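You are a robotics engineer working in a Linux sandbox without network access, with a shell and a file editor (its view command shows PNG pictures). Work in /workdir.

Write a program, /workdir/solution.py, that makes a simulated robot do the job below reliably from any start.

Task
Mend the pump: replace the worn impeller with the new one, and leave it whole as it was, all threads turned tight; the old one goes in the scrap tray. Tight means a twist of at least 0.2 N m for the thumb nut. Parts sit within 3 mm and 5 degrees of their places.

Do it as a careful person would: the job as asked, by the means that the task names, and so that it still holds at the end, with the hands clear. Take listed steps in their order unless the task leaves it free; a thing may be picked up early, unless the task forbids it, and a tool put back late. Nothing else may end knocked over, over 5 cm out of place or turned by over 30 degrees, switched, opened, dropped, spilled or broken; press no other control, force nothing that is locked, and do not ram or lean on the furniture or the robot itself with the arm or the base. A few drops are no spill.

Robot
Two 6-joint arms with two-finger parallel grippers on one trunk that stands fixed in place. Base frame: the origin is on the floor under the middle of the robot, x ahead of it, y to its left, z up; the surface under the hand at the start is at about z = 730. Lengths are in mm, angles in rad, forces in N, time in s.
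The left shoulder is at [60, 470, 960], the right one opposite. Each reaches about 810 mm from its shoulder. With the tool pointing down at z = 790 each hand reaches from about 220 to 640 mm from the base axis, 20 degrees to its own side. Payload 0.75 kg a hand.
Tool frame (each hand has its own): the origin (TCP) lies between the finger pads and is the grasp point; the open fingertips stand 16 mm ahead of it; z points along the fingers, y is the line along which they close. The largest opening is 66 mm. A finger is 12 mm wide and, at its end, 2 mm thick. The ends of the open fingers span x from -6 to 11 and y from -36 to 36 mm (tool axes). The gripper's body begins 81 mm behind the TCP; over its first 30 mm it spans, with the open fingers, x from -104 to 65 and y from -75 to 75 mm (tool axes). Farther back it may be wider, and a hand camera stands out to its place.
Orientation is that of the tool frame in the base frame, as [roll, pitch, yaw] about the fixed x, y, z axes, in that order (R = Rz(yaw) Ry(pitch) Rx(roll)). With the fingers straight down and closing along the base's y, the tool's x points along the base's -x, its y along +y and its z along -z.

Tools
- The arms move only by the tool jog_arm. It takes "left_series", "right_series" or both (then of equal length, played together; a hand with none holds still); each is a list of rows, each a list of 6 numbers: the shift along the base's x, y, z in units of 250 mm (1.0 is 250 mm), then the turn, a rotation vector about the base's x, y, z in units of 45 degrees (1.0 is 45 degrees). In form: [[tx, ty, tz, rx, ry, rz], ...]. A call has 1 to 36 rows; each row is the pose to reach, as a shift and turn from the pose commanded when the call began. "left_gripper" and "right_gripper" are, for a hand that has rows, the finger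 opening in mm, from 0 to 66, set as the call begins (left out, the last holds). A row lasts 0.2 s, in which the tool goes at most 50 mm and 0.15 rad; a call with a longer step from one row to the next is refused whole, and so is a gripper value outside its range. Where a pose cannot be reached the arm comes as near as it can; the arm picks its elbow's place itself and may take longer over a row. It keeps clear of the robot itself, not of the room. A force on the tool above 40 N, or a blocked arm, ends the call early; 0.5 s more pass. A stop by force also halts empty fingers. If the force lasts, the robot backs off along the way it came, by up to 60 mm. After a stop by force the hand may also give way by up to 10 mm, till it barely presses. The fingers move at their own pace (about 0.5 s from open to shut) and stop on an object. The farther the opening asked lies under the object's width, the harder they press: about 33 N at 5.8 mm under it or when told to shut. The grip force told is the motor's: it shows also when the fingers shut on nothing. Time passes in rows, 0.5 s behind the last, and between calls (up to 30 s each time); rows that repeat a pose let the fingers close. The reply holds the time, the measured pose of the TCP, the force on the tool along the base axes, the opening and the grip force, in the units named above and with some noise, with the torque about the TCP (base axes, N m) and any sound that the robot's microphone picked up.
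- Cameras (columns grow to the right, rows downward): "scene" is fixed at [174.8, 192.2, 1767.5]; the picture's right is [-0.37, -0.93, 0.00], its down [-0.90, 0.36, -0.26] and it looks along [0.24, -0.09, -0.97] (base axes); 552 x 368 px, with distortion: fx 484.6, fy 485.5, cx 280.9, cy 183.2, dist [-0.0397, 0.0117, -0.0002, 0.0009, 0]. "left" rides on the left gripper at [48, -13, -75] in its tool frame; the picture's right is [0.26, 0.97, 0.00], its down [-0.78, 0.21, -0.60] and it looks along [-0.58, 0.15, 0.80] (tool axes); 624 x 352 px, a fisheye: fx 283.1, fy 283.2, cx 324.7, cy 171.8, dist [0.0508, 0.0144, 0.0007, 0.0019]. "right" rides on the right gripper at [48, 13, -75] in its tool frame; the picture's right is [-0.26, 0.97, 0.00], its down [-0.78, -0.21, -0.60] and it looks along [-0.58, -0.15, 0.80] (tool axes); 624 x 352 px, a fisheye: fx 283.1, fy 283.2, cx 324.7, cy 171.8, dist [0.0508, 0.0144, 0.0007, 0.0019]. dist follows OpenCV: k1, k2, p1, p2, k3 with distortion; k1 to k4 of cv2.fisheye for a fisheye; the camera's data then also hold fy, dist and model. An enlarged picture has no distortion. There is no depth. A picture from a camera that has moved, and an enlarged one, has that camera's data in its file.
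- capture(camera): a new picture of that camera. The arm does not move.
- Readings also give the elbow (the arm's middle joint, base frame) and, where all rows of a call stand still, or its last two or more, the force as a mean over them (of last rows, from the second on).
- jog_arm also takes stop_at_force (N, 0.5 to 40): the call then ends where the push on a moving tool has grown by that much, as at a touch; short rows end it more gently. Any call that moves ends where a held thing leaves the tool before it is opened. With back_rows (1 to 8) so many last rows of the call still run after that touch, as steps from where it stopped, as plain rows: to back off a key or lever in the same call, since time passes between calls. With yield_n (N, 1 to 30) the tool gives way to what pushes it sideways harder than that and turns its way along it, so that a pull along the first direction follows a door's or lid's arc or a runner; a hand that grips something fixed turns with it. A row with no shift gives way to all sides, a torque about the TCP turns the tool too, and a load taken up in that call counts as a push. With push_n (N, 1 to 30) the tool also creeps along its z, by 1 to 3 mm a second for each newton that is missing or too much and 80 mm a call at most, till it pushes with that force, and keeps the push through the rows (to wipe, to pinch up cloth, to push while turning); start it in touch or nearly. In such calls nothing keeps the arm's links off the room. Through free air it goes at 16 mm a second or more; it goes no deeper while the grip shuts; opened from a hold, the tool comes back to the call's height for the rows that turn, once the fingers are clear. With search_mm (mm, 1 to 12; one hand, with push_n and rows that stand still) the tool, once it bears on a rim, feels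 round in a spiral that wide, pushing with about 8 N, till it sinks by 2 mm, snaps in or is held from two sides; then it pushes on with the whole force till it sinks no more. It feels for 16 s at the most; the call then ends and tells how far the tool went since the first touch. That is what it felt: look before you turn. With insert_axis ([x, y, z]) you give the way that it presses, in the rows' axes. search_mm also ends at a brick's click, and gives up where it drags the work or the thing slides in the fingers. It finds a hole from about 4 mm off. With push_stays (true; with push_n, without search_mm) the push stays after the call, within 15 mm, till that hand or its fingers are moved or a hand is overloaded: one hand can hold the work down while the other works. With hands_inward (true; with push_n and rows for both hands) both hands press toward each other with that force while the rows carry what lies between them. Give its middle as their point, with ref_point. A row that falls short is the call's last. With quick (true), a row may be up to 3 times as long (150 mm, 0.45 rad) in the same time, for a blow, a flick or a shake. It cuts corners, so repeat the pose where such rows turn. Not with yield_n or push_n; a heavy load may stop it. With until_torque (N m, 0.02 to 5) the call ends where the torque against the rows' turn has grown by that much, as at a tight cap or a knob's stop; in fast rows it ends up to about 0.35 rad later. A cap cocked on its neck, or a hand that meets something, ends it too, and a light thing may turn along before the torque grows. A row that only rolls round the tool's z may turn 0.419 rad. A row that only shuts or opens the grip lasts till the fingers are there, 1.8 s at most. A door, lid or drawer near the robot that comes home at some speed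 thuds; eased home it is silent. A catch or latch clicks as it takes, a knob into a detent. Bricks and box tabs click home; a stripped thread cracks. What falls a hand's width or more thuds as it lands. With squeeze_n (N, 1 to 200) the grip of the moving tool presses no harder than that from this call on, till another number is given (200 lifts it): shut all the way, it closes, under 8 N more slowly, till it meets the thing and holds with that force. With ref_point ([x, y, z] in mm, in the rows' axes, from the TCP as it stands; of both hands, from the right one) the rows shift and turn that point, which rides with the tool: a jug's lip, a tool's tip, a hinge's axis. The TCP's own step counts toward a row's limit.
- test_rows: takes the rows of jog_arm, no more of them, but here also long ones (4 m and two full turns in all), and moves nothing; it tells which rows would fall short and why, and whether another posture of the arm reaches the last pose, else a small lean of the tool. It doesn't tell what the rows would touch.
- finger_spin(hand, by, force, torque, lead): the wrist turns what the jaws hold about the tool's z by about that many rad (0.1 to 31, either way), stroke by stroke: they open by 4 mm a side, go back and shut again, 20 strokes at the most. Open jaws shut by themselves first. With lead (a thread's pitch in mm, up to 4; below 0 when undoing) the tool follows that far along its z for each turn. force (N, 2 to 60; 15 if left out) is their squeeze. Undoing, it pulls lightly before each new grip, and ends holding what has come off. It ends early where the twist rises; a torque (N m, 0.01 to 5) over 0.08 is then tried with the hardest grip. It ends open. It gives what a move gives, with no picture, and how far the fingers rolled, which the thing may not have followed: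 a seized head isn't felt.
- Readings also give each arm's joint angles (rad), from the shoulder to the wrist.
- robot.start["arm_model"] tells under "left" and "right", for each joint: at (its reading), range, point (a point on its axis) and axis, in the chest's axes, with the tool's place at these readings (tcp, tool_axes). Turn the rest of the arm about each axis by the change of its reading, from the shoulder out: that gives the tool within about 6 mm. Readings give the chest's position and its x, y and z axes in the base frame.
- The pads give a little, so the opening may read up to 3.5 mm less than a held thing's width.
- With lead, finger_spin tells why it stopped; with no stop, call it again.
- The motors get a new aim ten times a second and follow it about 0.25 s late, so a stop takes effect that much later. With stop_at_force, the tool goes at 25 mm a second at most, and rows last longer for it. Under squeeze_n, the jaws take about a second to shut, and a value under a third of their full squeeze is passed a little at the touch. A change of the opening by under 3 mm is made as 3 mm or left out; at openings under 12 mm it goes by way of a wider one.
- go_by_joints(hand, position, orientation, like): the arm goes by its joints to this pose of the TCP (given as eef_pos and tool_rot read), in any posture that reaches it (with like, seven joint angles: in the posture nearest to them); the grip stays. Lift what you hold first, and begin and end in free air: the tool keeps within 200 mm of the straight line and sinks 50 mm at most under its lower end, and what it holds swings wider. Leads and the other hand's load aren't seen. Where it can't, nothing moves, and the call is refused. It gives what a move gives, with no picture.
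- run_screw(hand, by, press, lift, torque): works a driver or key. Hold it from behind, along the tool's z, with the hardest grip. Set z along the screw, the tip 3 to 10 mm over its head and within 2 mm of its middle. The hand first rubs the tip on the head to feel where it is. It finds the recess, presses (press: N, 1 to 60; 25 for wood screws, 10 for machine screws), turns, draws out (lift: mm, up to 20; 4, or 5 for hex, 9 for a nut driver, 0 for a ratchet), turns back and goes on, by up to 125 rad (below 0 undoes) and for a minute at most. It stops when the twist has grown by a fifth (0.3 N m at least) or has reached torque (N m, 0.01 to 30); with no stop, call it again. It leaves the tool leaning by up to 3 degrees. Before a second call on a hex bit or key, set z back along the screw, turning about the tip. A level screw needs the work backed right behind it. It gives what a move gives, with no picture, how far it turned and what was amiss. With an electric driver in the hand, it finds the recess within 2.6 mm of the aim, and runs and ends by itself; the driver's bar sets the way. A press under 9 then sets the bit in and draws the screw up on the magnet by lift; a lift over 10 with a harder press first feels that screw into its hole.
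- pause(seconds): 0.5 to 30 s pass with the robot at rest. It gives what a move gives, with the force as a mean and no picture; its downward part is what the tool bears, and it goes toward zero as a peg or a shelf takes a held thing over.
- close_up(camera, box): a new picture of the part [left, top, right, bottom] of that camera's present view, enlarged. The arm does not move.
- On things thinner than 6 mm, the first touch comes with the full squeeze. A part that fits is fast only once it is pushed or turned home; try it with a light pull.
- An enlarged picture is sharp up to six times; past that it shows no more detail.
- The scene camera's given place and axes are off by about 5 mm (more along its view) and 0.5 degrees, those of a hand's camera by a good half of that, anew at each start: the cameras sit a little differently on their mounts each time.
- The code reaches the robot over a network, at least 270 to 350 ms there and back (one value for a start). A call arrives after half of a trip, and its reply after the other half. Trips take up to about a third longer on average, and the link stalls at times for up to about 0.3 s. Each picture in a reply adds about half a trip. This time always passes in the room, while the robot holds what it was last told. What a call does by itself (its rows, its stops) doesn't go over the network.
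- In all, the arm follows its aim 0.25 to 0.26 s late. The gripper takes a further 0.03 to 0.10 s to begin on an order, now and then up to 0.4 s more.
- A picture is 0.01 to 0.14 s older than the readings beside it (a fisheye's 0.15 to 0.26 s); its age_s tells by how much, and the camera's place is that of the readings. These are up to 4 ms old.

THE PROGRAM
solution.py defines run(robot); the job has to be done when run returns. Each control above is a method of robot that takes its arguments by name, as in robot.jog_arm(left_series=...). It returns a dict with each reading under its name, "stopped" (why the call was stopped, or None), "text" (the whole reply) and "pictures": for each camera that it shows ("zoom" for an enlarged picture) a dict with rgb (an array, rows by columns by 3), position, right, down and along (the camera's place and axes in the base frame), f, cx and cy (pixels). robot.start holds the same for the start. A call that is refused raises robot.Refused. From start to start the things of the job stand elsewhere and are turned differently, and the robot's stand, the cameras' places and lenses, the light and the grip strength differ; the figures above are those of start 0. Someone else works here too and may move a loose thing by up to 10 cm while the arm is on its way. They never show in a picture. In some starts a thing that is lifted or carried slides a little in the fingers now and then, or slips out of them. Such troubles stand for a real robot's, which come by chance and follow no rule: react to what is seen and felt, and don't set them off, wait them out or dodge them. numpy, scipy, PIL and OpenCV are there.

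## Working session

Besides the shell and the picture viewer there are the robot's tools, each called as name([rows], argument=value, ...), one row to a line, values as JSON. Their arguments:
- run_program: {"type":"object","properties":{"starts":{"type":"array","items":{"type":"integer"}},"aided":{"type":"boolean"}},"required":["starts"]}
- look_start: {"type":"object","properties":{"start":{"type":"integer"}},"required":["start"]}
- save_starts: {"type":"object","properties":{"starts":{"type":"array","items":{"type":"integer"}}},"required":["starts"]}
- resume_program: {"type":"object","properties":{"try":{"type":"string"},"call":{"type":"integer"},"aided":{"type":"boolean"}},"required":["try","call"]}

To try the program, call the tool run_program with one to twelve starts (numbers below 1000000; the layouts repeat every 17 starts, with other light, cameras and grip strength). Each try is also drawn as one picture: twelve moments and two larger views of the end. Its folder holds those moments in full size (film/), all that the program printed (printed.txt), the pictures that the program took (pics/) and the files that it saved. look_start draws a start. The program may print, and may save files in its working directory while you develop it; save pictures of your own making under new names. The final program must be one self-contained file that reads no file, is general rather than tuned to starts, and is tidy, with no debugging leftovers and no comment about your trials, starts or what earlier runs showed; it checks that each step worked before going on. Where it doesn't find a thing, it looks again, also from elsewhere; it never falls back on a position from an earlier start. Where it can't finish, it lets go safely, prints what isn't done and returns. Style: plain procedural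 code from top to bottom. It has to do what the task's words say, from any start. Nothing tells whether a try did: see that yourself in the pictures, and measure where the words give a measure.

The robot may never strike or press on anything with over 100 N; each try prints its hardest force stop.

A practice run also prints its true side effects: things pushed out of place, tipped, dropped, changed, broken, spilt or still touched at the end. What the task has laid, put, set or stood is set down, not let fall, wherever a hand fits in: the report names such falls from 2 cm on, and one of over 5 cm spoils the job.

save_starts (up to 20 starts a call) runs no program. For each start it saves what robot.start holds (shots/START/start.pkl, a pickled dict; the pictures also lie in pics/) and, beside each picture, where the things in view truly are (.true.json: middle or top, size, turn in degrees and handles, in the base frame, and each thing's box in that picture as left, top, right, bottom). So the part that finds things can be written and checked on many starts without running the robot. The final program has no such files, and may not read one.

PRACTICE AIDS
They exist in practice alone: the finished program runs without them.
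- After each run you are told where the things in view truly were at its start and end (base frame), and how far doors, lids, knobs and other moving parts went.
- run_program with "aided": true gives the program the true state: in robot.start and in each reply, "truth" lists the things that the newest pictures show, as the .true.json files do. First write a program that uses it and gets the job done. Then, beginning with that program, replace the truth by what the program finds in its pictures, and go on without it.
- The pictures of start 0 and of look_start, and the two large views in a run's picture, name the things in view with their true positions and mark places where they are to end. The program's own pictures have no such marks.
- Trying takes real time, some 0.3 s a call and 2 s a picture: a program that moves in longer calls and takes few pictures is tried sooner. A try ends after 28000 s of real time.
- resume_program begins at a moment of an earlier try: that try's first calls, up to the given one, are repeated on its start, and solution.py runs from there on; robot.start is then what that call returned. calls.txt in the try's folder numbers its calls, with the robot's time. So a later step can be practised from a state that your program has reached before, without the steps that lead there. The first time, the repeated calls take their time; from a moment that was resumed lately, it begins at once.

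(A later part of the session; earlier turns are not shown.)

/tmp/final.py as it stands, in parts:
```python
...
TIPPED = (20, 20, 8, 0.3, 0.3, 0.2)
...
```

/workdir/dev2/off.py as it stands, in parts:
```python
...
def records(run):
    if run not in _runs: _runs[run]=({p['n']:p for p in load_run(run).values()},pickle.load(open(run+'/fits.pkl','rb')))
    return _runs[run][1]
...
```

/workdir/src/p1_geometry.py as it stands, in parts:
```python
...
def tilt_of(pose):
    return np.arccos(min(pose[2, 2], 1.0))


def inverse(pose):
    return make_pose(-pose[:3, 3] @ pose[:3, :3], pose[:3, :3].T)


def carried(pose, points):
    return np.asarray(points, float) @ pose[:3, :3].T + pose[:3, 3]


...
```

```bash
cd /workdir; cat src/p7*.py
```

```text
# ---------------------------------------------------------------- taking and putting

PINCH_AHEAD = 11.0
HOVER = 42.0
HAND_BODY = [box((-104, 65), (-75, 75), (-300, -81)), box((25, 78), (-38, 38), (-300, -62))]
HANDOVER = (-130, -100)
ENOUGH_ROOM = 5.0
MOST_LEAN = 0.66
RIM_LEAN = 0.75


def pinch_pose(point, heading, lean):
    """The tool's pose at which the ends of the fingers are on either side of the point."""
    return backed(hand_pose(point, heading, lean), PINCH_AHEAD)


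def lean_for(arm, pose, heavy=False):
    """The lean with which the hand works easily on a part at the pose."""
    hand = hand_pose(pose[:3, 3] + 38 * UP, 0)
    return max(needed_lean(arm, hand, EASY_REACH), heavy * min(needed_lean(arm, hand, EASY_LADEN_REACH), 0.45))


def better_arm(bench, thing):
    return min((bench.left, bench.right), key=lambda arm: lean_for(arm, thing.pose))


def obstacles(bench, part):
    """Points on all the other things, on the leaflet that leans behind the board, and over the robot's stand."""
    stand = [(x, y, TABLE_TOP + 40) for y in range(-480, 481, 30) for x in range(90, 211, 30)]
    return np.vstack([carried(bench.pump.pose, LEAFLET), stand, *map(wall_points, others(bench, part))])


def clearance(pose, part, points):
    """How far the hand at this pose, opened for the part, stays from the points."""
    local = carried(inverse(pose), points)
    return min((local @ solid.planes[:, :3].T + solid.planes[:, 3]).max(1).min()
               for solid in HAND_BODY + make_fingers(part.width + 14).solids)


def worth_of_room(arm, pose, part, points, enough):
    """Room for the hand counts only up to enough and a lack of it tenfold. A pose that has failed is bad."""
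    room = clearance(pose, part, points)
    barred = sum(length(difference(pose, other) * [1, 1, 1, 200, 200, 200]) < 70 for other in arm.barred)
    return min(room, 10 * room, enough) - 40 * barred


def awkwardness(arm, pose, in_plane):
    """By how much the pose is hard for the arm. Its wrist has to be well bent, unless it leans in the arm's plane."""
    bend, roll = joints_for(arm, pose)[4:]
    return max(0, needed_lean(arm, pose, EASY_REACH), abs(roll) - 2.5, bend - 1.8, 0 if in_plane else 0.4 - bend)


def best_turn(arm, part, pose):
    """The hand's best heading, counted from outward. Gripped in line with its ears, a part cannot swing on them."""
    return has_ears(part) * wrapped(2 * (heading_of(pose) - bearing(arm, pose[:3, 3]))) / 2


def grip_pose(arm, bench, part, pose, lean):
    """How to hold the part when it has this pose: square to it, within reach and with room for the hand."""
    point = carried(pose, (part.pinch + 6 * abs(lean)) * UP)
    outward, wish = bearing(arm, point), best_turn(arm, part, pose)
    if part.seated:
        return pinch_pose(point, outward + wish, lean)
    points, reach = obstacles(bench, part), EASY_LADEN_REACH if part.heavy else EASY_REACH

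    def merit(turn):
        grip = pinch_pose(point, outward + turn, lean)
        return (worth_of_room(arm, grip, part, points, 15) - 3 * abs(turn - wish)
                - 200 * needed_lean(arm, grip, reach + 3) - 100 * abs(grip[:3, 1] @ pose[:3, 2]))

    return pinch_pose(point, outward + max([wish, *np.arange(-2.2, 2.21, 0.2)], key=merit), lean)


def room_to_grip(arm, bench, part, lean):
    """The room that the hand has when it grips the part with this lean, as far as it matters."""
    if part.seated:
        return ENOUGH_ROOM
    return min(clearance(grip_pose(arm, bench, part, part.pose, lean), part, obstacles(bench, part)), ENOUGH_ROOM)


def turning_pose(arm, point, lean):
    """A pose of the hand that leans sideways, as the wrist swings most easily."""
    return pinch_pose(point, bearing(arm, point) + np.pi / 2, lean)


def turning_grip(arm, bench, part):
    """A grip of an overturned part from which the hand can swing it up as far as room and reach allow."""
    point = (carried(part.pose, part.pinch * UP) if has_ears(part) else middle_of(part)) + 2 * UP
    points = obstacles(bench, part)

    def merit(turn, lean):
        grip = pinch_pose(point, bearing(arm, point) + turn, lean)
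        axis = part.pose[:3, 2] @ grip[:3, :3]
        effort = 6 + 200 * awkwardness(arm, grip, not turn) if lean and turn < 1.05 else 0
        return (worth_of_room(arm, grip, part, points, 10) - 200 * needed_lean(arm, grip, EASY_REACH) - effort
                - 100 * max(abs(axis[1]), 0.1) - 6 * max(np.arccos(-axis[2]), MOST_LEAN) - abs(turn - np.pi / 2))

    choices = product(0.1 * np.arange(-15, 22), MOST_LEAN * np.array([0, 1, -1, 0.5, -0.5]))
    turn, lean = max(choices, key=lambda choice: merit(*choice))
    return pinch_pose(point, bearing(arm, point) + turn, lean)


def is_apart(pose, other, distance):
    """Whether two poses differ by more than the distance, with a turn counted as the way of a fingertip."""
    return length(difference(pose, other) * [1, 1, 1, 20, 20, 20]) > distance


def travel(arm, bench, goal, opening=None):
    """Moves up, over and down to the goal, high enough to clear the pump where the way leads near it."""
    here = tool_pose(arm)
    line = np.linspace(here[:2, 3], goal[:2, 3], 20)
    if is_apart(raised(here, goal[2, 3] - here[2, 3]), goal, 12):
        height = max(here[2, 3], goal[2, 3], BOARD_TOP + 72)
        if length(line - bench.pump.pose[:2, 3]).min() < 215:
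            height = max(height, TRAVEL_HEIGHT)
        if height > here[2, 3] + 8:
            move(arm, raised(here, height - here[2, 3]), 25)
        if height > goal[2, 3] + 8:
            move(arm, raised(goal, height - goal[2, 3]), opening=opening)
    move(arm, goal, opening=opening)


def confirm(arm, bench, thing):
    if not sight(arm, bench, thing):
        bench.missing = thing
        raise RuntimeError("the %s is not where it was" % thing.name)


def way_out(pose, thing, distance):
    """The hand drawn up from a thing; from a small part, which may lie under something, it goes along the fingers."""
    return backed(pose, distance) if is_small(thing) and not is_on_pump(thing) else raised(pose, distance)


def approach(arm, bench, thing, goal_of, distance):
    """Brings the hand to a distance from a goal that goes with the thing, and gives that goal as seen from there."""
    for _ in range(4):
        goal, before = goal_of(), altered(thing)
        travel(arm, bench, way_out(goal, thing, distance), None if arm.held else 66)
        confirm(arm, bench, thing)
        if not is_apart(goal_of(), goal, 8):
            return goal_of()
        if not is_apart(thing.pose, before.pose, 4):
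            return make_pose(middle_of(thing) - middle_of(before)) @ goal
    raise RuntimeError("the %s could not be approached" % thing.name)


def check_grasp(arm, bench):
    """Measures how the held part lies between the fingers, where it may have slid."""
    part = arm.held
    view = look_closely(arm, part)
    result = best_fit(view, bench, part, [part.pose], IN_HAND)
    pinch = tool_pose(arm) @ make_pose(PINCH_AHEAD * UP)
    poses = [raised(part.pose, -drop) for drop in (0, 4, 8)]
    poses += [nudged(pinch, np.r_[0, 0, 0, swing * pinch[:3, 1]]) @ inverse(pinch) @ part.pose
              for swing in (0.13, -0.13, 0.26, -0.26)]
    slid = best_fit(view, bench, part, poses, SLID, max(result.share - 0.03, 0.6))
    turned = tilt_of(inverse(result.pose) @ slid.pose) > 0.04
    if slid.share > result.share + (-0.03 if turned else 0.1):
        result = slid
    if is_found(part, result):
        arm.grasp, part.pose = inverse(tool_pose(arm)) @ result.pose, result.pose


def release(arm, part, opening):
    """Opens the fingers and draws them clear of the part."""
    arm.held = None
    set_fingers(arm, opening)
    here = tool_pose(arm)
    move(arm, way_out(here, part, 12), 6, free=False)
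    move(arm, way_out(here, part, HOVER), 20, 66)


def close_in(arm, part, goal, opening, cramped):
    """Puts the fingers round the part and shuts them. In a cramped place the hand feels its way in short steps."""
    first, *distances = (35, 28, 21, 14, 7, 0) if cramped else (16, 0)
    move(arm, way_out(goal, part, first), 20, opening)
    for distance in distances:
        move(arm, way_out(goal, part, distance), 6)
        if tool_pose(arm)[2, 3] > way_out(goal, part, distance)[2, 3] + 7:
            release(arm, part, opening)
            raise RuntimeError("something is in the way of the hand")
    settle(arm, goal)
    set_fingers(arm, 0)
    if not holds(arm, part):
        release(arm, part, opening)
        raise RuntimeError("the fingers missed the %s" % part.name)


def is_near_seat(bench, part):
    return length((part.pose - bench.pump.pose @ part.seat)[:3, 3]) < 8 and tilt_of(part.pose) < 0.06


def pick(arm, bench, part, destination):
    """Grips the part in a way that suits its destination too, and lifts it clear of what it is on."""
    def grip():
        if is_on_back(part):
            raise RuntimeError("the %s lies on its back" % part.name)
        if is_overturned(part):
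            return turning_grip(arm, bench, part)
        lean = max(lean_for(arm, pose, part.heavy) for pose in (part.pose, destination))
        if room_to_grip(arm, bench, part, lean) < ENOUGH_ROOM:
            lean = max((lean, 0.2, -0.2, 0.4, -0.4), key=lambda lean: room_to_grip(arm, bench, part, lean))
        return grip_pose(arm, bench, part, part.pose, lean)

    goal = approach(arm, bench, part, grip, HOVER)
    opening = min(part.width + 13, 66)
    cramped = not part.seated and clearance(goal, part, obstacles(bench, part)) < ENOUGH_ROOM
    arm.barred.append(goal)
    close_in(arm, part, goal, opening, cramped)
    arm.barred.pop()
    here, on_seat, on_pump = tool_pose(arm), is_near_seat(bench, part), is_on_pump(part)
    rise = 15 + (max(BOARD_TOP + part.entry - part.pose[2, 3], 0) if on_pump else 30 * cramped)
    arm.held, arm.grasp, part.seated = part, inverse(here) @ part.pose, False
    arm.grasp[1, 3] = 0
    move(arm, way_out(here, part, rise), 5, free=False)
    if on_pump and (tool_pose(arm)[2, 3] < here[2, 3] + 4 or arm.force[2] < -10):
        move(arm, here, 5, free=False)
        part.seated = on_seat
        release(arm, part, opening)
        raise RuntimeError("the %s did not come off" % part.name)


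def set_down(arm, bench, position):
    """Lowers the held part till it rests at the position, lets it go and sees that it is there."""
    part = arm.held
    check_grasp(arm, bench)
    goal = putting_pose(arm, bench, position)
    move(arm, raised(goal, 27), 20)
    for height in (16, 7):
        move(arm, raised(goal, height), 4, free=False)
        if tool_pose(arm)[2, 3] > goal[2, 3] + height + 6.5:
            raise RuntimeError("something is in the way of the %s" % part.name)
    for depth in (2, 4, 6, 9, 12):
        move(arm, raised(goal, -depth), 4, free=False)
        if tool_pose(arm)[2, 3] > goal[2, 3] - depth + 1.5:
            break
    if not is_overturned(part):
        part.pose = upright([*part.pose[:2, 3], position[2]], heading_of(part.pose))
    release(arm, part, min(part.width + 13, 66))
    confirm(arm, bench, part)


def putting_pose(arm, bench, position):
    """The tool's pose at which the held part stands at the position, or comes as near to upright as it can."""
    part, lean = arm.held, np.arctan2(-arm.grasp[0, 2], -arm.grasp[2, 2])
    if part.rolls and abs(lean) > (0.5 if is_small(part) else 0.75):
        return turning_pose(arm, position + part.width / 2 * UP, np.clip(lean, -MOST_LEAN, MOST_LEAN))
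    if has_ears(part):
        return squared_pose(arm, upright(position, heading_of(bench.pump.pose)))
    hand = grip_pose(arm, bench, part, upright(position), lean)
    return upright(position, heading_of(hand @ arm.grasp)) @ inverse(arm.grasp)


def squared_pose(arm, pose):
    """The tool's pose at which the held part has this pose or its like, half a turn round, if that suits the wrist."""
    outward = circle(1, 1, bearing(arm, pose[:3, 3]))[0]
    return min((pose @ upright([0, 0, 0], turn) @ inverse(arm.grasp) for turn in (0, np.pi)),
               key=lambda tool: tool[:2, 0] @ outward)


def free_spot(bench, part, wish, arms):
    """A place on the board, near the wished one in the pump's frame, that is clear and in reach of the arms."""
    def room_to_turn(spot):
        poses = [turning_pose(arms[0], spot + 10 * UP, lean) for lean in (-MOST_LEAN, MOST_LEAN)]
        return min(10, *(clearance(pose, part, points) for pose in poses))

    points = obstacles(bench, part)
    grid = np.mgrid[-175 + part.radius:min(136 - part.radius, 76):5, -310:311:5].reshape(2, -1).T
    spots = np.c_[carried(bench.pump.pose, grid @ np.eye(2, 3))[:, :2], np.full(len(grid), BOARD_TOP)]
    foot = wall_points(altered(part, pose=upright([0, 0, 0], heading_of(bench.pump.pose))))
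    foot = circle(length(foot[:, :2]).max(), 24) if is_overturned(part) else foot[ConvexHull(foot[:, :2]).vertices, :2]
    room = cKDTree(points[:, :2]).query(spots[:, None, :2] + foot)[0].min(1)
    cost = length(grid - wish) + 20 * (np.maximum(30 - room, 0) + np.maximum(145 - length(grid * [1, 0.81]), 0))
    for other in others(bench, part):
        cost += 1000 * (length(spots - other.pose[:3, 3]) < other.radius)
    for arm in arms:
        cost += 10 * np.maximum(length((spots - arm.points[1] - arm.shift)[:, :2]) - EASY_REACH + 15, 0)
    if part.rolls and is_overturned(part):
        return max(spots[cost.argsort()[:1500]], key=room_to_turn)
    return spots[cost.argmin()]


def slanting_hand(arm, bench, part, centre, distance, sides):
    """The best pose in which the hand leans toward the centre from a distance, with one finger over the other.

    sides says which finger may be on top.
    """
    points, ears, choices = obstacles(bench, part), has_ears(part) * part.pose[:3, 1], []
    for turn, side in product(0.12 * np.arange(-17, 18), sides):
        heading = bearing(arm, centre) + turn
        way = np.r_[circle(1, 1, heading)[0], 0]
        pose = nudged(hand_pose(centre - distance * way, heading - side * np.pi / 2),
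                      np.r_[0, 0, 0, RIM_LEAN * np.cross(way, UP)])
        fault = max(awkwardness(arm, pose, not turn), abs(way @ ears) - 0.8)
        room = worth_of_room(arm, pose, altered(part, width=18), points, 12)
        choices.append(Record(pose=pose, merit=room + 6 * min(joints_for(arm, pose)[4], 0.6) - 400 * fault))
    return max(choices, key=lambda choice: choice.merit)


def turn_over(bench, part, wish, arms):
    """Pinches the rim of a part that lies on its back, rolls the hand round, and lays it down on a free place."""
    def rim_grip(arm):
        grip = slanting_hand(arm, bench, part, part.pose[:3, 3] + 3.2 * UP, radius - 9, (1, -1))
        return grip if is_on_back(part) else Record(merit=-np.inf)

    def checked(choice):
        if choice.merit < -30:
            raise RuntimeError("the %s cannot be turned over here" % part.name)
        return choice.pose

    radius = part.solids[0].radius
    arm = max((bench.left, bench.right), key=lambda arm: rim_grip(arm).merit)
    take_over(bench, arm)
    position = free_spot(bench, part, wish, [arm, *arms])
    grip = approach(arm, bench, part, lambda: checked(rim_grip(arm)), HOVER)
    ahead = (2 * radius - 2) * np.array([np.sin(RIM_LEAN), np.cos(RIM_LEAN)])
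    goal = checked(slanting_hand(arm, bench, part, position + ahead[1] * UP, ahead[0] - radius, [-np.sign(grip[2, 1])]))
    move(arm, backed(grip, 26), 20, 32)
    move(arm, grip, 4)
    settle(arm, grip)
    move(arm, raised(grip, 60), 4, 0, free=False)
    move(arm, raised(grip, TRAVEL_HEIGHT + 40 - grip[2, 3]), 25)
    travel(arm, bench, raised(goal, 25))
    move(arm, goal, 4, free=False)
    set_fingers(arm, 66)
    move(arm, backed(goal, 40), 6, free=False)
    part.pose = upright(position)
    search(bench, part)


def park(arm, bench, part, wish, arms):
    """Takes the part and stands it on a free place of the board that these arms reach."""
    if is_on_back(part):
        turn_over(bench, part, wish, arms)
        return
    take_over(bench, arm)
    position = free_spot(bench, part, wish, arms)
    if not arm.held:
        pick(arm, bench, part, upright(position))
    travel(arm, bench, raised(putting_pose(arm, bench, position), 30))
    set_down(arm, bench, position)


def make_handy(arm, bench, part):
    """Sees that the part stands upright where this arm, with an empty hand, takes it easily."""
    def move_it(helper):
        wish = HANDOVER if helper is not arm else carried(inverse(bench.pump.pose), part.pose[:3, 3])[:2]
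        park(helper, bench, part, wish, [helper, arm])

    if bench.arm.held:
        move_it(bench.arm)
    elif (lean_for(arm, part.pose) > 0.05 or tilt_of(part.pose) > 0.06
          or room_to_grip(arm, bench, part, 0) < ENOUGH_ROOM):
        move_it(bench.left if part.seated else better_arm(bench, part))
    for _ in range(4):
        if is_overturned(part):
            move_it(arm)
    if is_overturned(part):
        raise RuntimeError("the %s does not stand up" % part.name)
    take_over(bench, arm)


# ---------------------------------------------------------------- fitting parts

def seating_pose(arm, bench):
    """The tool's pose at which the held part is on its seat."""
    part = arm.held
    seat = bench.pump.pose @ part.seat
    if has_ears(part):
        return squared_pose(arm, seat)
    hand = hand_pose(seat[:3, 3], bearing(arm, seat[:3, 3]), np.arcsin(-arm.grasp[0, 2]))
    return upright(seat[:3, 3], heading_of(hand @ arm.grasp)) @ inverse(arm.grasp)


def feel_for_hole(arm, goal, radius):
    """Slides the held part, which bears on a rim, once round the goal and back to it, twisting it to and fro."""
    twists = 0.005 * radius * has_ears(arm.held) * np.sin(1.1 * np.arange(12))
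    changes = np.c_[circle(radius, 12, 4 * radius), np.zeros((12, 3)), twists]
    follow(arm, [joints_for(arm, nudged(goal, change), arm.joints) for change in [*changes, changes[0], np.zeros(6)]])


def work_down(arm, goal, slack, widest):
    """Lowers the held part to the goal; while it stays more than slack above that, feels round ever wider."""
    move(arm, goal, 2, free=False)
    radius = 1.0
    while tool_pose(arm)[2, 3] > goal[2, 3] + slack:
        if radius > widest:
            raise RuntimeError("the %s did not go on" % arm.held.name)
        feel_for_hole(arm, goal, radius)
        radius += 0.5


def insert(arm, bench):
    """Lowers the held part over its shaft or studs down to its seat."""
    part = arm.held
    depth = part.entry - part.seat[2, 3]
    approach(arm, bench, bench.pump, lambda: seating_pose(arm, bench), depth + 14)
    check_grasp(arm, bench)
    goal = seating_pose(arm, bench)
    move(arm, raised(goal, depth + 3), 3)
    settle(arm, raised(goal, depth + 3), 0.35)
    work_down(arm, raised(goal, depth - 5), 2.5, 4)
    goal = nudged(goal, difference(tool_pose(arm), goal) * [1, 1, 0, 0, 0, 1])
    for height in (*np.arange(depth - 14, 2, -10), -2.5):
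        work_down(arm, raised(goal, height), 5.3, 1)
    return goal


def press_home(arm, goal):
    """Pushes the held part harder and harder till it is heard to snap in."""
    for depth in range(4, 19, 2):
        if "snap" not in arm.heard:
            move(arm, raised(goal, -depth), 2, free=False)
    move(arm, goal, 3, free=False)
    if "snap" not in arm.heard:
        raise RuntimeError("the %s did not snap in" % arm.held.name)


def is_on_seat(arm, bench, part):
    """Looks whether the part is where it belongs on the pump."""
    confirm(arm, bench, part)
    result = best_fit(look_closely(arm, part), bench, part, [part.pose], (0.7, 0.7, 4, 0.02, 0.02, 0.02))
    return is_found(part, result) and length((result.pose - part.pose)[:3, 3]) < 2.5


# ---------------------------------------------------------------- thumb nuts

NUT_OPEN, NUT_LIGHT = 32, 22
SNUG_TWIST, TIGHT_TWIST = 0.08, 0.31
LONG_STROKE, SHORT_STROKE = 2.85, 0.8


def reach_nut(arm, bench, nut):
    """Puts the open fingers round the nut. Gives the pose at which they cover its rim when it is down."""
    def grip():
        point = carried(bench.pump.pose, [*nut.seat[:2, 3], NUT_TIGHT + 11.5])
        return pinch_pose(point, bearing(arm, point), lean_for(arm, make_pose(point - 16 * UP)))

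    goal = approach(arm, bench, nut, grip, HOVER)
    move(arm, raised(goal, 22), 20, NUT_OPEN)
    centre(arm, raised(goal, 0.6 * (nut.seat[2, 3] - NUT_TIGHT)))
    return goal


def centre(arm, goal):
    """Brings the hand exactly to the goal, and leaves it with an aim at which it stays while the wrist rolls."""
    move(arm, goal, 6)
    settle(arm, goal)
    arm.trim[2:] = 0
    anchor(arm)


def strokes_for(goal, turns):
    """Strokes that make so many turns. A leant hand makes short ones, or its lower finger would catch on the bar."""
    stroke = LONG_STROKE if goal[2, 2] < -np.cos(0.09) else SHORT_STROKE
    return [stroke] * int(np.ceil(turns * np.pi / stroke))


def wind_up(arm, goal, start, turns):
    """Rolls the open fingers to a stroke's start, and keeps them at the rim of a nut that is so many turns up."""
    roll(arm, start, NUT_OPEN)
    here, wanted = tool_pose(arm), goal[:3, 3] + 0.6 * np.clip(turns, 0, NUT_FREE - NUT_TIGHT) * UP
    if length(here[:3, 3] - wanted) > 3.5:
        centre(arm, make_pose(wanted, here[:3, :3]))


def leave_nut(arm, bench, nut, goal, height):
    """Takes the fingers off the nut, whose foot is now at this height."""
    nut.seat[2, 3] = height
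    put_pump(bench, bench.pump.pose)
    roll(arm, joints_for(arm, goal)[5], NUT_OPEN)
    move(arm, raised(goal, 22), 8, free=False)
    move(arm, raised(goal, HOVER), 20, 66)


def undo(arm, bench, nut):
    """Turns the nut back to the end of its thread, or two turns more. Short last strokes do not lever it off."""
    goal, turns = reach_nut(arm, bench, nut), nut.seat[2, 3] - NUT_TIGHT
    for stroke in ([SHORT_STROKE] * 3 if turns else strokes_for(goal, 5.4)) + [SHORT_STROKE] * 5:
        wind_up(arm, goal, -stroke, turns)
        roll(arm, stroke, NUT_LIGHT if turns else 0)
        turns += stroke / np.pi
    leave_nut(arm, bench, nut, goal, NUT_FREE)


def pull_tight(arm, goal):
    """Turns the snug nut on in small steps with the hardest grip. Tells whether the twist was reached."""
    wind_up(arm, goal, 0.5, 0)
    set_fingers(arm, 0)
    twists = [0.0]
    for _ in range(16):
        roll(arm, arm.aim[5] - (0.06 if twists[-1] < TIGHT_TWIST else 0.01))
        twists.append(arm.torque[2])
        if min(twists[-2:]) > TIGHT_TWIST or len(twists) > 4 and max(twists) < SNUG_TWIST:
            break
    return min(twists[-2:]) > TIGHT_TWIST


def tighten(arm, bench, nut):
    """Starts the nut on its thread with short strokes, runs it down with long ones, and pulls it tight."""
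    goal, turns = reach_nut(arm, bench, nut), NUT_FREE - NUT_TIGHT
    for _ in range(4):
        wind_up(arm, goal, SHORT_STROKE, turns)
        roll(arm, -SHORT_STROKE, NUT_LIGHT, 0.18)
    for stroke in strokes_for(goal, 10):
        wind_up(arm, goal, stroke, turns - 1)
        set_fingers(arm, NUT_LIGHT)
        if arm.squeeze < 2.5:
            break
        snug = roll(arm, -stroke, step=0.18, until_torque=SNUG_TWIST if turns < 2.5 else TIGHT_TWIST)
        if snug and pull_tight(arm, goal):
            leave_nut(arm, bench, nut, goal, NUT_TIGHT)
            return
        turns -= stroke / np.pi
    leave_nut(arm, bench, nut, goal, NUT_FREE)
    nut.seated = False
    raise RuntimeError("the %s did not take its thread" % nut.name)
```

```bash
cd /workdir; cat runs/065_start191/printed.txt | tail -30; grep -n -i -E "found|Trouble|drop" runs/065_start191/dev.txt | tail -40 | cut -c1-200; cat dev2/x23.py | head -80
```

```text
at [ -6.   0. 112.] tilt 149
Trouble: the hub cap is not where it was.
Trouble: the hub cap is not where it was.
Trouble: the hub cap is not where it was.
Trouble: the hub cap is not where it was.
Trouble: the hub cap is not where it was.
Trouble: the hub cap is not where it was.
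Trouble: the hub cap is not where it was.
Trouble: the hub cap is not where it was.
FAILED
248:[202 466s] DROP hub cap row 0 from (-42.7 -63.7 46.0 | h 82.3 tilt -11.8 -11.4)
289:[211 481s] FOUND hub cap (423.5 123.1 859.2 | h -39.3 tilt 28.6 -8.3) tilt 149 [(396.0, 79.0, 759.0, -36.0, 90)]
355:[218 502s] TROUBLE in pick the hub cap is not where it was
457:[231 535s] TROUBLE in pick the hub cap is not where it was
730:[247 571s] TROUBLE in pick the hub cap is not where it was
800:[256 591s] TROUBLE in pick the hub cap is not where it was
870:[265 614s] TROUBLE in pick the hub cap is not where it was
1002:[280 654s] TROUBLE in pick the hub cap is not where it was
1136:[297 696s] TROUBLE in pick the hub cap is not where it was
1206:[306 720s] TROUBLE in pick the hub cap is not where it was

RNG = np.random.default_rng()
def experiment(robot):
    bench = make_bench(robot); arm = bench.left
    attempt(bench, survey)
    attempt(bench, take_off_nut, bench.nuts[0], (-70, 180)); part = bench.nuts[0]; n = 11
    if RNG.random() < 0.34:
        attempt(bench, take_off_nut, bench.nuts[1], (0, 180)); attempt(bench, take_off, bench.strainer, (-80, 305))
        attempt(bench, take_off, bench.cover, (50, 305)); attempt(bench, take_off, bench.cap, (70, 180)); part = bench.cap; n = 8
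    P = bench.pump.pose
    for k in range(n):
        if not attempt(bench, lambda b: pick(arm, b, part, part.pose)): break
        pts = obstacles(bench, part)
        for _ in range(500):
            a = RNG.uniform(0.9, 4.6); xy = np.array([np.cos(a), 1.15 * np.sin(a)]) * RNG.uniform(66, 88)
            point = carried(P, [*xy, RNG.uniform(35, 70)]); h = a + np.pi + RNG.uniform(-.5, .5); lean = RNG.uniform(0.2, 0.9)
            if np.cos(h - bearing(arm, point)) < -0.1: h, lean = h + np.pi, -lean
            g = pinch_pose(point, h, lean)
            if awkwardness(arm, g, False) == 0 and clearance(g, altered(part, width=part.width + 4), pts) > 1 and cKDTree(pts).query(point)[0] > 19 and min(clearance(raised(backed(g, 40), z), part, pts) for z in (0, 20, 40, 60, 80)) > 3: break
        try:
            travel(arm, bench, backed(g, 40)); move(arm, g, 10)
            say('DROP', part.name, 'row', 0, 'from', p6(inverse(P) @ part.pose))
            arm.held = None; set_fingers(arm, part.width + 10); move(arm, backed(g, 40), 10)
        except RuntimeError as e: print('setup', e); arm.held = None; set_fingers(arm, 50)
        part.pose = upright([*point[:2], BOARD_TOP]); bench.missing = part
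        def fetch(b):
            if b.missing:
                recover(b); say('FOUND', part.name, p6(part.pose), 'tilt %.0f' % np.degrees(tilt_of(part.pose)), tr(part.name))
                print('at', (middle_of(part) - P[:3, 3]).round(), 'tilt %.0f' % np.degrees(tilt_of(part.pose)))
            if arm.held or length((part.pose - P)[:2, 3]) < 140: park(arm, b, part, (-70, 180), [arm])
            make_handy(arm, b, part)
        if not attempt(bench, fetch): print('FAILED'); break
    attempt(bench, withdraw); robot.capture(camera='scene')
run = dev_main(experiment)
```

```bash
cd /workdir; cat dev2/off.py; cat dev2/t_181.py
```

```text
# offline helpers: load pictures of a run as views
import glob,pickle,json,os,sys
exec(''.join(open(f).read() for f in sorted(glob.glob('/workdir/src/p*.py'))))
np.set_printoptions(precision=2,suppress=True,linewidth=170)
def load_run(run):
    L=pickle.load(open(run+'/log.pkl','rb'))
    files=sorted(glob.glob(run+'/pics/*.png'),key=lambda f:int(os.path.basename(f).split('_')[0]))
    files=[f for f in files if not os.path.basename(f).startswith('000')]
    P=[l for l in L[1:] if l['r']['pictures']]
    assert len(P)==len(files),(len(P),len(files))
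    out={}; w={}
    for l in L:
        for s in('left','right'):
            if s+'_grip_width' in l['r']: w[s]=l['r'][s+'_grip_width']
        l['w']=dict(w)
    for l,f in zip(P,files):
        p=dict(list(l['r']['pictures'].values())[0]); p['file']=f; p['w']=l['w']; p['n']=l['n']; p['camera']=l['kw']['camera']; p['truth']=l['r'].get('truth')
        out[int(os.path.basename(f).split('_')[0])]=p
    return out
def rgb(p):
    p=dict(p); p['rgb']=cv2.imread(p['file'])[:,:,::-1].copy(); return p
def arm_view(arm,p):
    p=rgb(p); arm.width=p['w'][arm.side]
    tool=make_pose(-arm.camera_shift)@given_pose(p)@inverse(arm.given_mount)
    arm.joints=joints_for(arm,tool)
    return hand_view(arm,p)
def rectify(view,centre,half,px=8,tick=5):
    s=np.arange(-half*px,half*px+1)/px
    g=np.stack([*np.meshgrid(-s,-s)[::-1],np.zeros((len(s),)*2)],-1)+centre
    im=np.clip(255*(np.clip(sample(view.image,project(view,g)),0,255)/255)**0.7,0,255).astype(np.uint8)[:,:,::-1].copy()
    for k in range(-(half//tick)*tick,half+1,tick):
        c=int((k+half)*px); m=int(half*px)
        cv2.line(im,(c,m-4),(c,m+4),(0,0,255) if k%(2*tick)==0 else (255,0,0),1); cv2.line(im,(m-4,c),(m+4,c),(0,0,255) if k%(2*tick)==0 else (255,0,0),1)
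    return im
def circ(view,centre,r0,dr=1.2):
    """fit a level circle at centre height: returns centre shift and radius"""
    c=np.array(centre,float); r=r0
    for it in range(3):
        d=np.c_[circle(1,120),np.zeros(120)]; o=np.arange(-dr,dr+1e-6,dr/30)
        pts=c+d[:,None]*(r+o)[None,:,None]
        uv=project(view,pts); pr=sample(view.image,uv); s=length(pr[:,2:]-pr[:,:-2]); k=s.argmax(1); e=o[1:-1][k]; w=np.minimum(s.max(1),np.percentile(s.max(1),60))*in_picture(view,uv[:,30])*(k>0)*(k<len(o)-3)
        w=w*np.isinf(cast(view.hiding,view.pose[:3,3],unit(pts[:,30]-view.pose[:3,3]))[0])
        A=np.c_[d[:,:2],np.ones(120)]; x=np.zeros(3)
        for sc in (1,.5,.25,.12,.12):
            ww=w/(1+((e-A@x)/sc)**2)**2; x=np.linalg.solve(A.T@(A*ww[:,None])+1e-6*np.eye(3),A.T@(ww*e))
        c[:2]+=x[:2]; r+=x[2]
    return np.r_[c[:2]-np.array(centre)[:2],r,np.mean((np.abs(e-A@x)<.15)&(w>0))]
def grid(ims,cols,out='/workdir/v.png'):
    H=max(i.shape[0] for i in ims); W=max(i.shape[1] for i in ims)
    o=np.zeros((H*((len(ims)+cols-1)//cols),W*cols,3),np.uint8)
    for k,i in enumerate(ims): o[k//cols*H:k//cols*H+i.shape[0],k%cols*W:k%cols*W+i.shape[1]]=i
    cv2.imwrite(out,o)
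class _R:
    start=pickle.load(open('/workdir/shots/0/start.pkl','rb'))
_runs={}
def records(run):
    if run not in _runs: _runs[run]=({p['n']:p for p in load_run(run).values()},pickle.load(open(run+'/fits.pkl','rb')))
    return _runs[run][1]
def rebuild(run,f):
    records(run); p=rgb(_runs[run][0][f['n']]); b=make_bench(_R)
    for t in [b.pump,b.tray,*b.parts]:
        t.pose,t.seated,seat=f['state'][t.name]
        if hasattr(t,'seat'): t.seat=seat
    b.ground=make_ground(b.pump.pose); hid=[]
    for T in f['fingers']:
        g=make_fingers(f['widths'][p['camera']=='right']); g.pose=T; hid.append(g)
    v=make_view(p,f['view'],hid); v.camera=p['camera']; v.file=p['file']
    t=assembly(b) if f['name']=='pump' else [t for t in [b.tray,*b.parts] if t.name==f['name']][0]
    return v,b,Record(**{**vars(t),'pose':f['pose']})
def overlay(view,thing,oth,k=None,crop=True,label=''):
    k=k or (2 if view.grain==1 else 1)
    im=cv2.resize((255*(np.clip(view.image,0,255)/255)**.75).astype(np.uint8),None,fx=k,fy=k,interpolation=cv2.INTER_CUBIC)
    e=visible_edges(view,thing,oth)
    if len(e.points):
        uv=project(view,carried(thing.pose,e.points)); tg,w=match_edges(view,uv,e,2)
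        for u,t,n,ww in zip(uv,tg,e.normals,w):
            good=ww>0 and abs((t-u)@n)<view.grain
            cv2.circle(im,tuple(np.round(((u+.5)*k-.5)*16).astype(int).tolist()),24,(0,255,0) if good else (255,0,0),-1,cv2.LINE_AA,4)
        if crop:
            lo=np.maximum(uv.min(0)*k-30,0).astype(int); hi=(uv.max(0)*k+30).astype(int); im=im[lo[1]:hi[1],lo[0]:hi[0]]
            s=460/max(im.shape[:2]); im=cv2.resize(im,None,fx=s,fy=s,interpolation=cv2.INTER_AREA if s<1 else cv2.INTER_CUBIC)
    im=im[:,:,::-1].copy(); cv2.putText(im,label,(3,14),cv2.FONT_HERSHEY_SIMPLEX,.45,(0,255,255),1); return im
def refit(run,f,draw=False,spread=None):
    v,b,t=rebuild(run,f); oth=[b.ground,*others(b,t)]
    r=best_fit(v,b,t,[t.pose],spread or f['spread'])
    r.moved=difference(r.pose,t.pose)*[1,1,1,57.3,57.3,57.3] if hasattr(r,'pose') else np.zeros(6)
    if draw: r.im=overlay(v,Record(**{**vars(t),'pose':getattr(r,'pose',t.pose)}),oth,label='%s #%d %.2f n%d'%(run[5:],f['k'],r.share,r.count))
    return r
exec(open('/workdir/dev2/off.py').read())
run='runs/059_start181'
F={f['k']:f for f in records(run)}
f=F[68]; v,b,t=rebuild(run,f); oth=[b.ground,*others(b,t)]
P=f['result'].pose; eye=v.pose[:3,3]; ray=unit(P[:3,3]-eye); print(eye,P[:3,3],length(P[:3,3]-eye), np.sqrt(np.diag(f['result'].covariance)))
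ims=[]
for d in (0,4,8,12,16,20):
    p=nudged(P,[*ray*d,0,0,0])
    for sp in ((20,20,.3,.3,.3,.2),TIPPED,FREE):
        r=fit(v,altered(t,pose=p),oth,sp)
        print(d,sp[2],'%.2f'%r.share,r.count,r.pose[:3,3],'%.0f'%np.degrees(tilt_of(r.pose)))
    r=fit(v,altered(t,pose=p),oth,(20,20,.3,.3,.3,.2))
    if d in(0,16): ims.append(overlay(v,altered(t,pose=r.pose),oth,k=3))
f=F[70]; v,b,t=rebuild(run,f); oth=[b.ground,*others(b,t)]
for d in (0,4,8,12,16,20):
    p=nudged(P,[*ray*d,0,0,0]); r=fit(v,altered(t,pose=p),oth,TIPPED); print(d,'%.2f'%r.share,r.count,r.pose[:3,3],'%.0f'%np.degrees(tilt_of(r.pose)))
    if d in(0,16): ims.append(overlay(v,altered(t,pose=r.pose),oth,k=2))
grid(ims,4)
```

```bash
cd /workdir; cat > /tmp/a.py <<'E'
exec(open('/workdir/dev2/off.py').read())
import sys
for run in ['runs/065_start191','runs/065_start194','runs/065_start189','runs/065_start193','runs/065_start195']:
    F=records(run)
    print(run,len(F))
    for f in F:
        r=f['result']
        if f['name'] in('pump',) or not hasattr(r,'pose'): continue
        P=f['state']['pump'][0]
        if P is None: continue
        loc=carried(inverse(P),r.pose[:3,3])
        if loc[2]>60 and r.share>(0.75 if f['name']=='hub cap' else .5) and np.allclose(f['spread'],TIPPED) and f['name'] in ('hub cap','right thumb nut'):
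            print('  ',f['k'],f['n'],f['name'],loc.round(),'tilt %.0f share %.2f n %d least %.2f'%(np.degrees(tilt_of(r.pose)),r.share,r.count,r.least_share))
E
python3 /tmp/a.py | cut -c1-150 | head -120
```

```text
runs/065_start191 883
   64 210 hub cap [ -8.   1. 115.] tilt 150 share 0.85 n 34 least 0.79
   68 210 hub cap [ -9.   1. 117.] tilt 149 share 0.84 n 36 least 0.73
   71 214 hub cap [ -5.   0. 114.] tilt 175 share 0.80 n 57 least 0.65
   78 214 hub cap [-10.   1. 106.] tilt 31 share 0.76 n 79 least 0.71
   87 214 hub cap [-12.  -7. 115.] tilt 89 share 0.77 n 53 least 0.74
   95 214 hub cap [-10.  -0. 114.] tilt 154 share 0.78 n 54 least 0.71
   98 214 hub cap [ -4.   0. 110.] tilt 174 share 0.82 n 58 least 0.72
   124 218 hub cap [ -9.  -3. 111.] tilt 165 share 0.79 n 57 least 0.78
   126 218 hub cap [ -3.   0. 115.] tilt 164 share 0.79 n 70 least 0.76
   152 223 hub cap [ -8.   6. 118.] tilt 179 share 0.86 n 62 least 0.78
   156 223 hub cap [ -9.   7. 117.] tilt 171 share 0.88 n 63 least 0.84
   158 227 hub cap [ -5.   4. 115.] tilt 178 share 0.86 n 61 least 0.79
   159 227 hub cap [ -5.   4. 115.] tilt 179 share 0.86 n 61 least 0.79
   164 227 hub cap [ -8.   6. 110.] tilt 8 share 0.75 n 82 least 0.72
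   186 227 hub cap [ -5.   4. 114.] tilt 179 share 0.90 n 64 least 0.87
   240 236 hub cap [ -5.   4. 112.] tilt 168 share 0.79 n 56 least 0.69
   420 243 hub cap [-10.   8. 121.] tilt 172 share 0.86 n 62 least 0.79
   436 243 hub cap [-14.   6. 114.] tilt 92 share 0.81 n 52 least 0.79
   441 243 hub cap [ -6.  16. 113.] tilt 88 share 0.78 n 50 least 0.75
   445 243 hub cap [-10.   8. 121.] tilt 170 share 0.76 n 55 least 0.69
   447 243 hub cap [-11.   9. 123.] tilt 172 share 0.77 n 56 least 0.64
   462 247 hub cap [ -8.  11. 113.] tilt 88 share 0.80 n 37 least 0.76
   473 247 hub cap [-13.   6. 125.] tilt 153 share 0.76 n 35 least 0.65
   488 252 hub cap [-3. -1. 98.] tilt 27 share 0.75 n 83 least 0.64
   500 252 hub cap [ -3.   7. 112.] tilt 91 share 0.77 n 49 least 0.58
   502 252 hub cap [ -4.   4. 109.] tilt 152 share 0.78 n 36 least 0.60
   506 252 hub cap [ -6.   5. 113.] tilt 174 share 0.83 n 59 least 0.68
   529 256 hub cap [  2.   7. 105.] tilt 83 share 0.76 n 35 least 0.58
   565 261 hub cap [ -6.   5. 113.] tilt 174 share 0.80 n 57 least 0.66
   589 265 hub cap [  4.  10. 105.] tilt 90 share 0.77 n 50 least 0.75
   620 270 hub cap [ -5.   5. 112.] tilt 172 share 0.85 n 60 least 0.75
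   624 270 hub cap [ -8.   6. 116.] tilt 176 share 0.76 n 55 least 0.63
   654 274 hub cap [ -6.   1. 118.] tilt 88 share 0.77 n 49 least 0.73
   655 276 hub cap [ -5.   3. 123.] tilt 93 share 0.76 n 35 least 0.66
   679 276 hub cap [ -2.   2. 122.] tilt 153 share 0.78 n 56 least 0.67
   682 276 hub cap [  2.   1. 118.] tilt 164 share 0.81 n 56 least 0.75
   683 276 hub cap [  2.   1. 115.] tilt 165 share 0.88 n 49 least 0.84
   737 285 hub cap [ -7.   6. 118.] tilt 179 share 0.85 n 61 least 0.77
   741 285 hub cap [ -7.   6. 116.] tilt 171 share 0.85 n 62 least 0.76
   743 289 hub cap [ -5.   3. 114.] tilt 179 share 0.86 n 61 least 0.76
   744 289 hub cap [ -5.   3. 114.] tilt 180 share 0.86 n 61 least 0.78
   751 289 hub cap [ -9.   7. 109.] tilt 32 share 0.75 n 77 least 0.71
   769 289 hub cap [ -5.   2. 117.] tilt 149 share 0.77 n 59 least 0.72
   771 289 hub cap [ -5.   3. 114.] tilt 180 share 0.89 n 63 least 0.86
   798 293 hub cap [  2.   0. 114.] tilt 165 share 0.91 n 64 least 0.87
   800 293 hub cap [  2.   0. 113.] tilt 175 share 1.00 n 44 least 1.00
   854 302 hub cap [ -4.   4. 111.] tilt 169 share 0.85 n 60 least 0.74
   858 302 hub cap [ -5.   5. 113.] tilt 174 share 0.82 n 59 least 0.69
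   880 306 hub cap [  6.   3. 106.] tilt 93 share 0.76 n 35 least 0.73
   882 306 hub cap [  3.  10. 107.] tilt 88 share 0.76 n 35 least 0.67
runs/065_start194 5358
   1678 386 right thumb nut [-96. -60. 135.] tilt 168 share 0.60 n 12 least 0.50
   1681 386 right thumb nut [-102.  -61.  121.] tilt 16 share 0.64 n 18 least 0.50
   1684 386 right thumb nut [-98. -54. 122.] tilt 18 share 0.65 n 13 least 0.50
   1686 386 right thumb nut [-103.  -62.  122.] tilt 24 share 0.57 n 16 least 0.48
   1689 386 right thumb nut [-87. -55. 122.] tilt 43 share 0.53 n 20 least 0.41
   1691 386 right thumb nut [-101.  -53.  129.] tilt 91 share 0.53 n 17 least 0.50
   1695 386 right thumb nut [-94. -66. 129.] tilt 81 share 0.57 n 20 least 0.55
   1696 386 right thumb nut [-90. -68. 128.] tilt 90 share 0.65 n 13 least 0.46
   1697 386 right thumb nut [-88. -68. 128.] tilt 96 share 0.61 n 20 least 0.29
   1699 386 right thumb nut [-87. -52. 128.] tilt 91 share 0.61 n 11 least 0.37
   1700 386 right thumb nut [-96. -61. 135.] tilt 158 share 0.54 n 15 least 0.39
   1702 386 right thumb nut [-97. -60. 135.] tilt 160 share 0.60 n 12 least 0.50
   1703 386 right thumb nut [-96. -60. 135.] tilt 165 share 0.65 n 13 least 0.50
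   1704 386 right thumb nut [-96. -59. 135.] tilt 163 share 0.60 n 12 least 0.50
   1705 386 right thumb nut [-98. -55. 121.] tilt 16 share 0.65 n 13 least 0.50
   1707 387 right thumb nut [-96. -52. 135.] tilt 174 share 0.52 n 17 least 0.17
   1710 387 right thumb nut [-101.  -48.  120.] tilt 31 share 0.66 n 25 least 0.47
   1712 387 right thumb nut [-92. -50. 121.] tilt 20 share 0.63 n 29 least 0.43
   1713 387 right thumb nut [-95. -50. 123.] tilt 26 share 0.57 n 16 least 0.45
   1717 387 right thumb nut [-89. -53. 124.] tilt 38 share 0.67 n 26 least 0.47
   1719 387 right thumb nut [-94. -36. 127.] tilt 77 share 0.59 n 20 least 0.48
   1723 387 right thumb nut [-97. -56. 130.] tilt 90 share 0.67 n 12 least 0.55
   1731 387 right thumb nut [-99. -53. 135.] tilt 151 share 0.52 n 22 least 0.23
   1732 387 right thumb nut [-95. -53. 134.] tilt 161 share 0.54 n 19 least 0.42
   1733 387 right thumb nut [-92. -50. 131.] tilt 147 share 0.65 n 22 least 0.62
   1734 387 right thumb nut [-90. -52. 127.] tilt 43 share 0.66 n 27 least 0.40
   1795 397 right thumb nut [-89. -70. 135.] tilt 166 share 0.60 n 12 least 0.50
   1796 397 right thumb nut [-86. -67. 121.] tilt 16 share 0.55 n 16 least 0.49
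   1797 397 right thumb nut [-90. -67. 119.] tilt 17 share 0.70 n 14 least 0.50
   1798 397 right thumb nut [-93. -69. 119.] tilt 15 share 0.65 n 13 least 0.50
   1801 397 right thumb nut [-89. -64. 121.] tilt 22 share 0.65 n 13 least 0.50
   1802 397 right thumb nut [-94. -67. 122.] tilt 18 share 0.65 n 13 least 0.50
   1804 397 right thumb nut [-89. -81. 120.] tilt 39 share 0.54 n 20 least 0.26
   1805 397 right thumb nut [-79. -76. 118.] tilt 38 share 0.53 n 20 least 0.26
   1807 397 right thumb nut [-88. -65. 127.] tilt 82 share 0.52 n 16 least 0.32
   1808 397 right thumb nut [-93. -65. 129.] tilt 75 share 0.58 n 21 least 0.53
   1813 397 right thumb nut [-83. -79. 129.] tilt 89 share 0.65 n 13 least 0.40
   1814 397 right thumb nut [-76. -73. 131.] tilt 98 share 0.51 n 18 least 0.41
   1818 397 right thumb nut [-88. -72. 135.] tilt 150 share 0.51 n 20 least 0.45
   1819 397 right thumb nut [-90. -71. 135.] tilt 158 share 0.65 n 13 least 0.50
   1820 397 right thumb nut [-89. -71. 135.] tilt 163 share 0.65 n 13 least 0.50
   1821 397 right thumb nut [-89. -70. 135.] tilt 160 share 0.55 n 11 least 0.50
   1822 397 right thumb nut [-90. -67. 119.] tilt 17 share 0.60 n 12 least 0.50
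   1825 399 right thumb nut [-86. -74. 129.] tilt 167 share 0.65 n 13 least 0.50
   1826 399 right thumb nut [-88. -72. 112.] tilt 13 share 0.65 n 13 least 0.50
   1827 399 right thumb nut [-87. -71. 113.] tilt 15 share 0.65 n 13 least 0.50
   1828 399 right thumb nut [-90. -73. 113.] tilt 17 share 0.80 n 16 least 0.53
   1831 399 right thumb nut [-88. -69. 115.] tilt 20 share 0.70 n 14 least 0.50
   1832 399 right thumb nut [-91. -70. 116.] tilt 17 share 0.65 n 13 least 0.50
   1833 399 right thumb nut [-93. -78. 116.] tilt 23 share 0.64 n 18 least 0.53
   1834 399 right thumb nut [-86. -86. 113.] tilt 41 share 0.58 n 21 least 0.26
   1835 399 right thumb nut [-78. -79. 115.] tilt 39 share 0.57 n 21 least 0.27
   1836 399 right thumb nut [-81. -71. 115.] tilt 22 share 0.54 n 15 least 0.48
   1839 399 right thumb nut [-95. -77. 120.] tilt 96 share 0.53 n 16 least 0.42
   1844 399 right thumb nut [-80. -84. 122.] tilt 94 share 0.74 n 20 least 0.57
   1849 399 right thumb nut [-86. -75. 128.] tilt 160 share 0.75 n 15 least 0.52
   1850 399 right thumb nut [-86. -75. 129.] tilt 164 share 0.75 n 15 least 0.51
   1851 399 right thumb nut [-86. -74. 129.] tilt 162 share 0.70 n 14 least 0.50
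   1852 399 right thumb nut [-89. -72. 112.] tilt 17 share 0.75 n 15 least 0.26
   1884 402 right thumb nut [-96. -61. 150.] tilt 164 share 0.55 n 11 least 0.50
   1886 402 right thumb nut [-95. -57. 136.] tilt 18 share 0.61 n 17 least 0.51
   1887 402 right thumb nut [-101.  -60.  135.] tilt 19 share 0.60 n 12 least 0.50
   1890 402 right thumb nut [-95. -54. 138.] tilt 24 share 0.57 n 16 least 0.50
   1891 402 right thumb nut [-103.  -59.  137.] tilt 23 share 0.60 n 12 least 0.50
   1892 402 right thumb nut [-103.  -64.  137.] tilt 28 share 0.54 n 15 least 0.48
   1893 402 right thumb nut [-101.  -65.  135.] tilt 37 share 0.55 n 11 least 0.49
   1894 402 right thumb nut [-93. -59. 137.] tilt 35 share 0.75 n 15 least 0.61
   1897 402 right thumb nut [-102.  -55.  145.] tilt 80 share 0.56 n 20 least 0.46Traceback (most recent call last):
  File "/tmp/a.py", line 13, in <module>
    print('  ',f['k'],f['n'],f['name'],loc.round(),'tilt %.0f share %.2f n %d least %.2f'%(np.degrees(tilt_of(r.pose)),r.share,r.count,r.least_share))
    ~~~~~^^^^^^^^^^^^^^^^^^^^^^^^^^^^^^^^^^^^^^^^^^^^^^^^^^^^^^^^^^^^^^^^^^^^^^^^^^^^^^^^^^^^^^^^^^^^^^^^^^^^^^^^^^^^^^^^^^^^^^^^^^^^^^^^^^^^^^^^^^^^^
BrokenPipeError: [Errno 32] Broken pipe
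```

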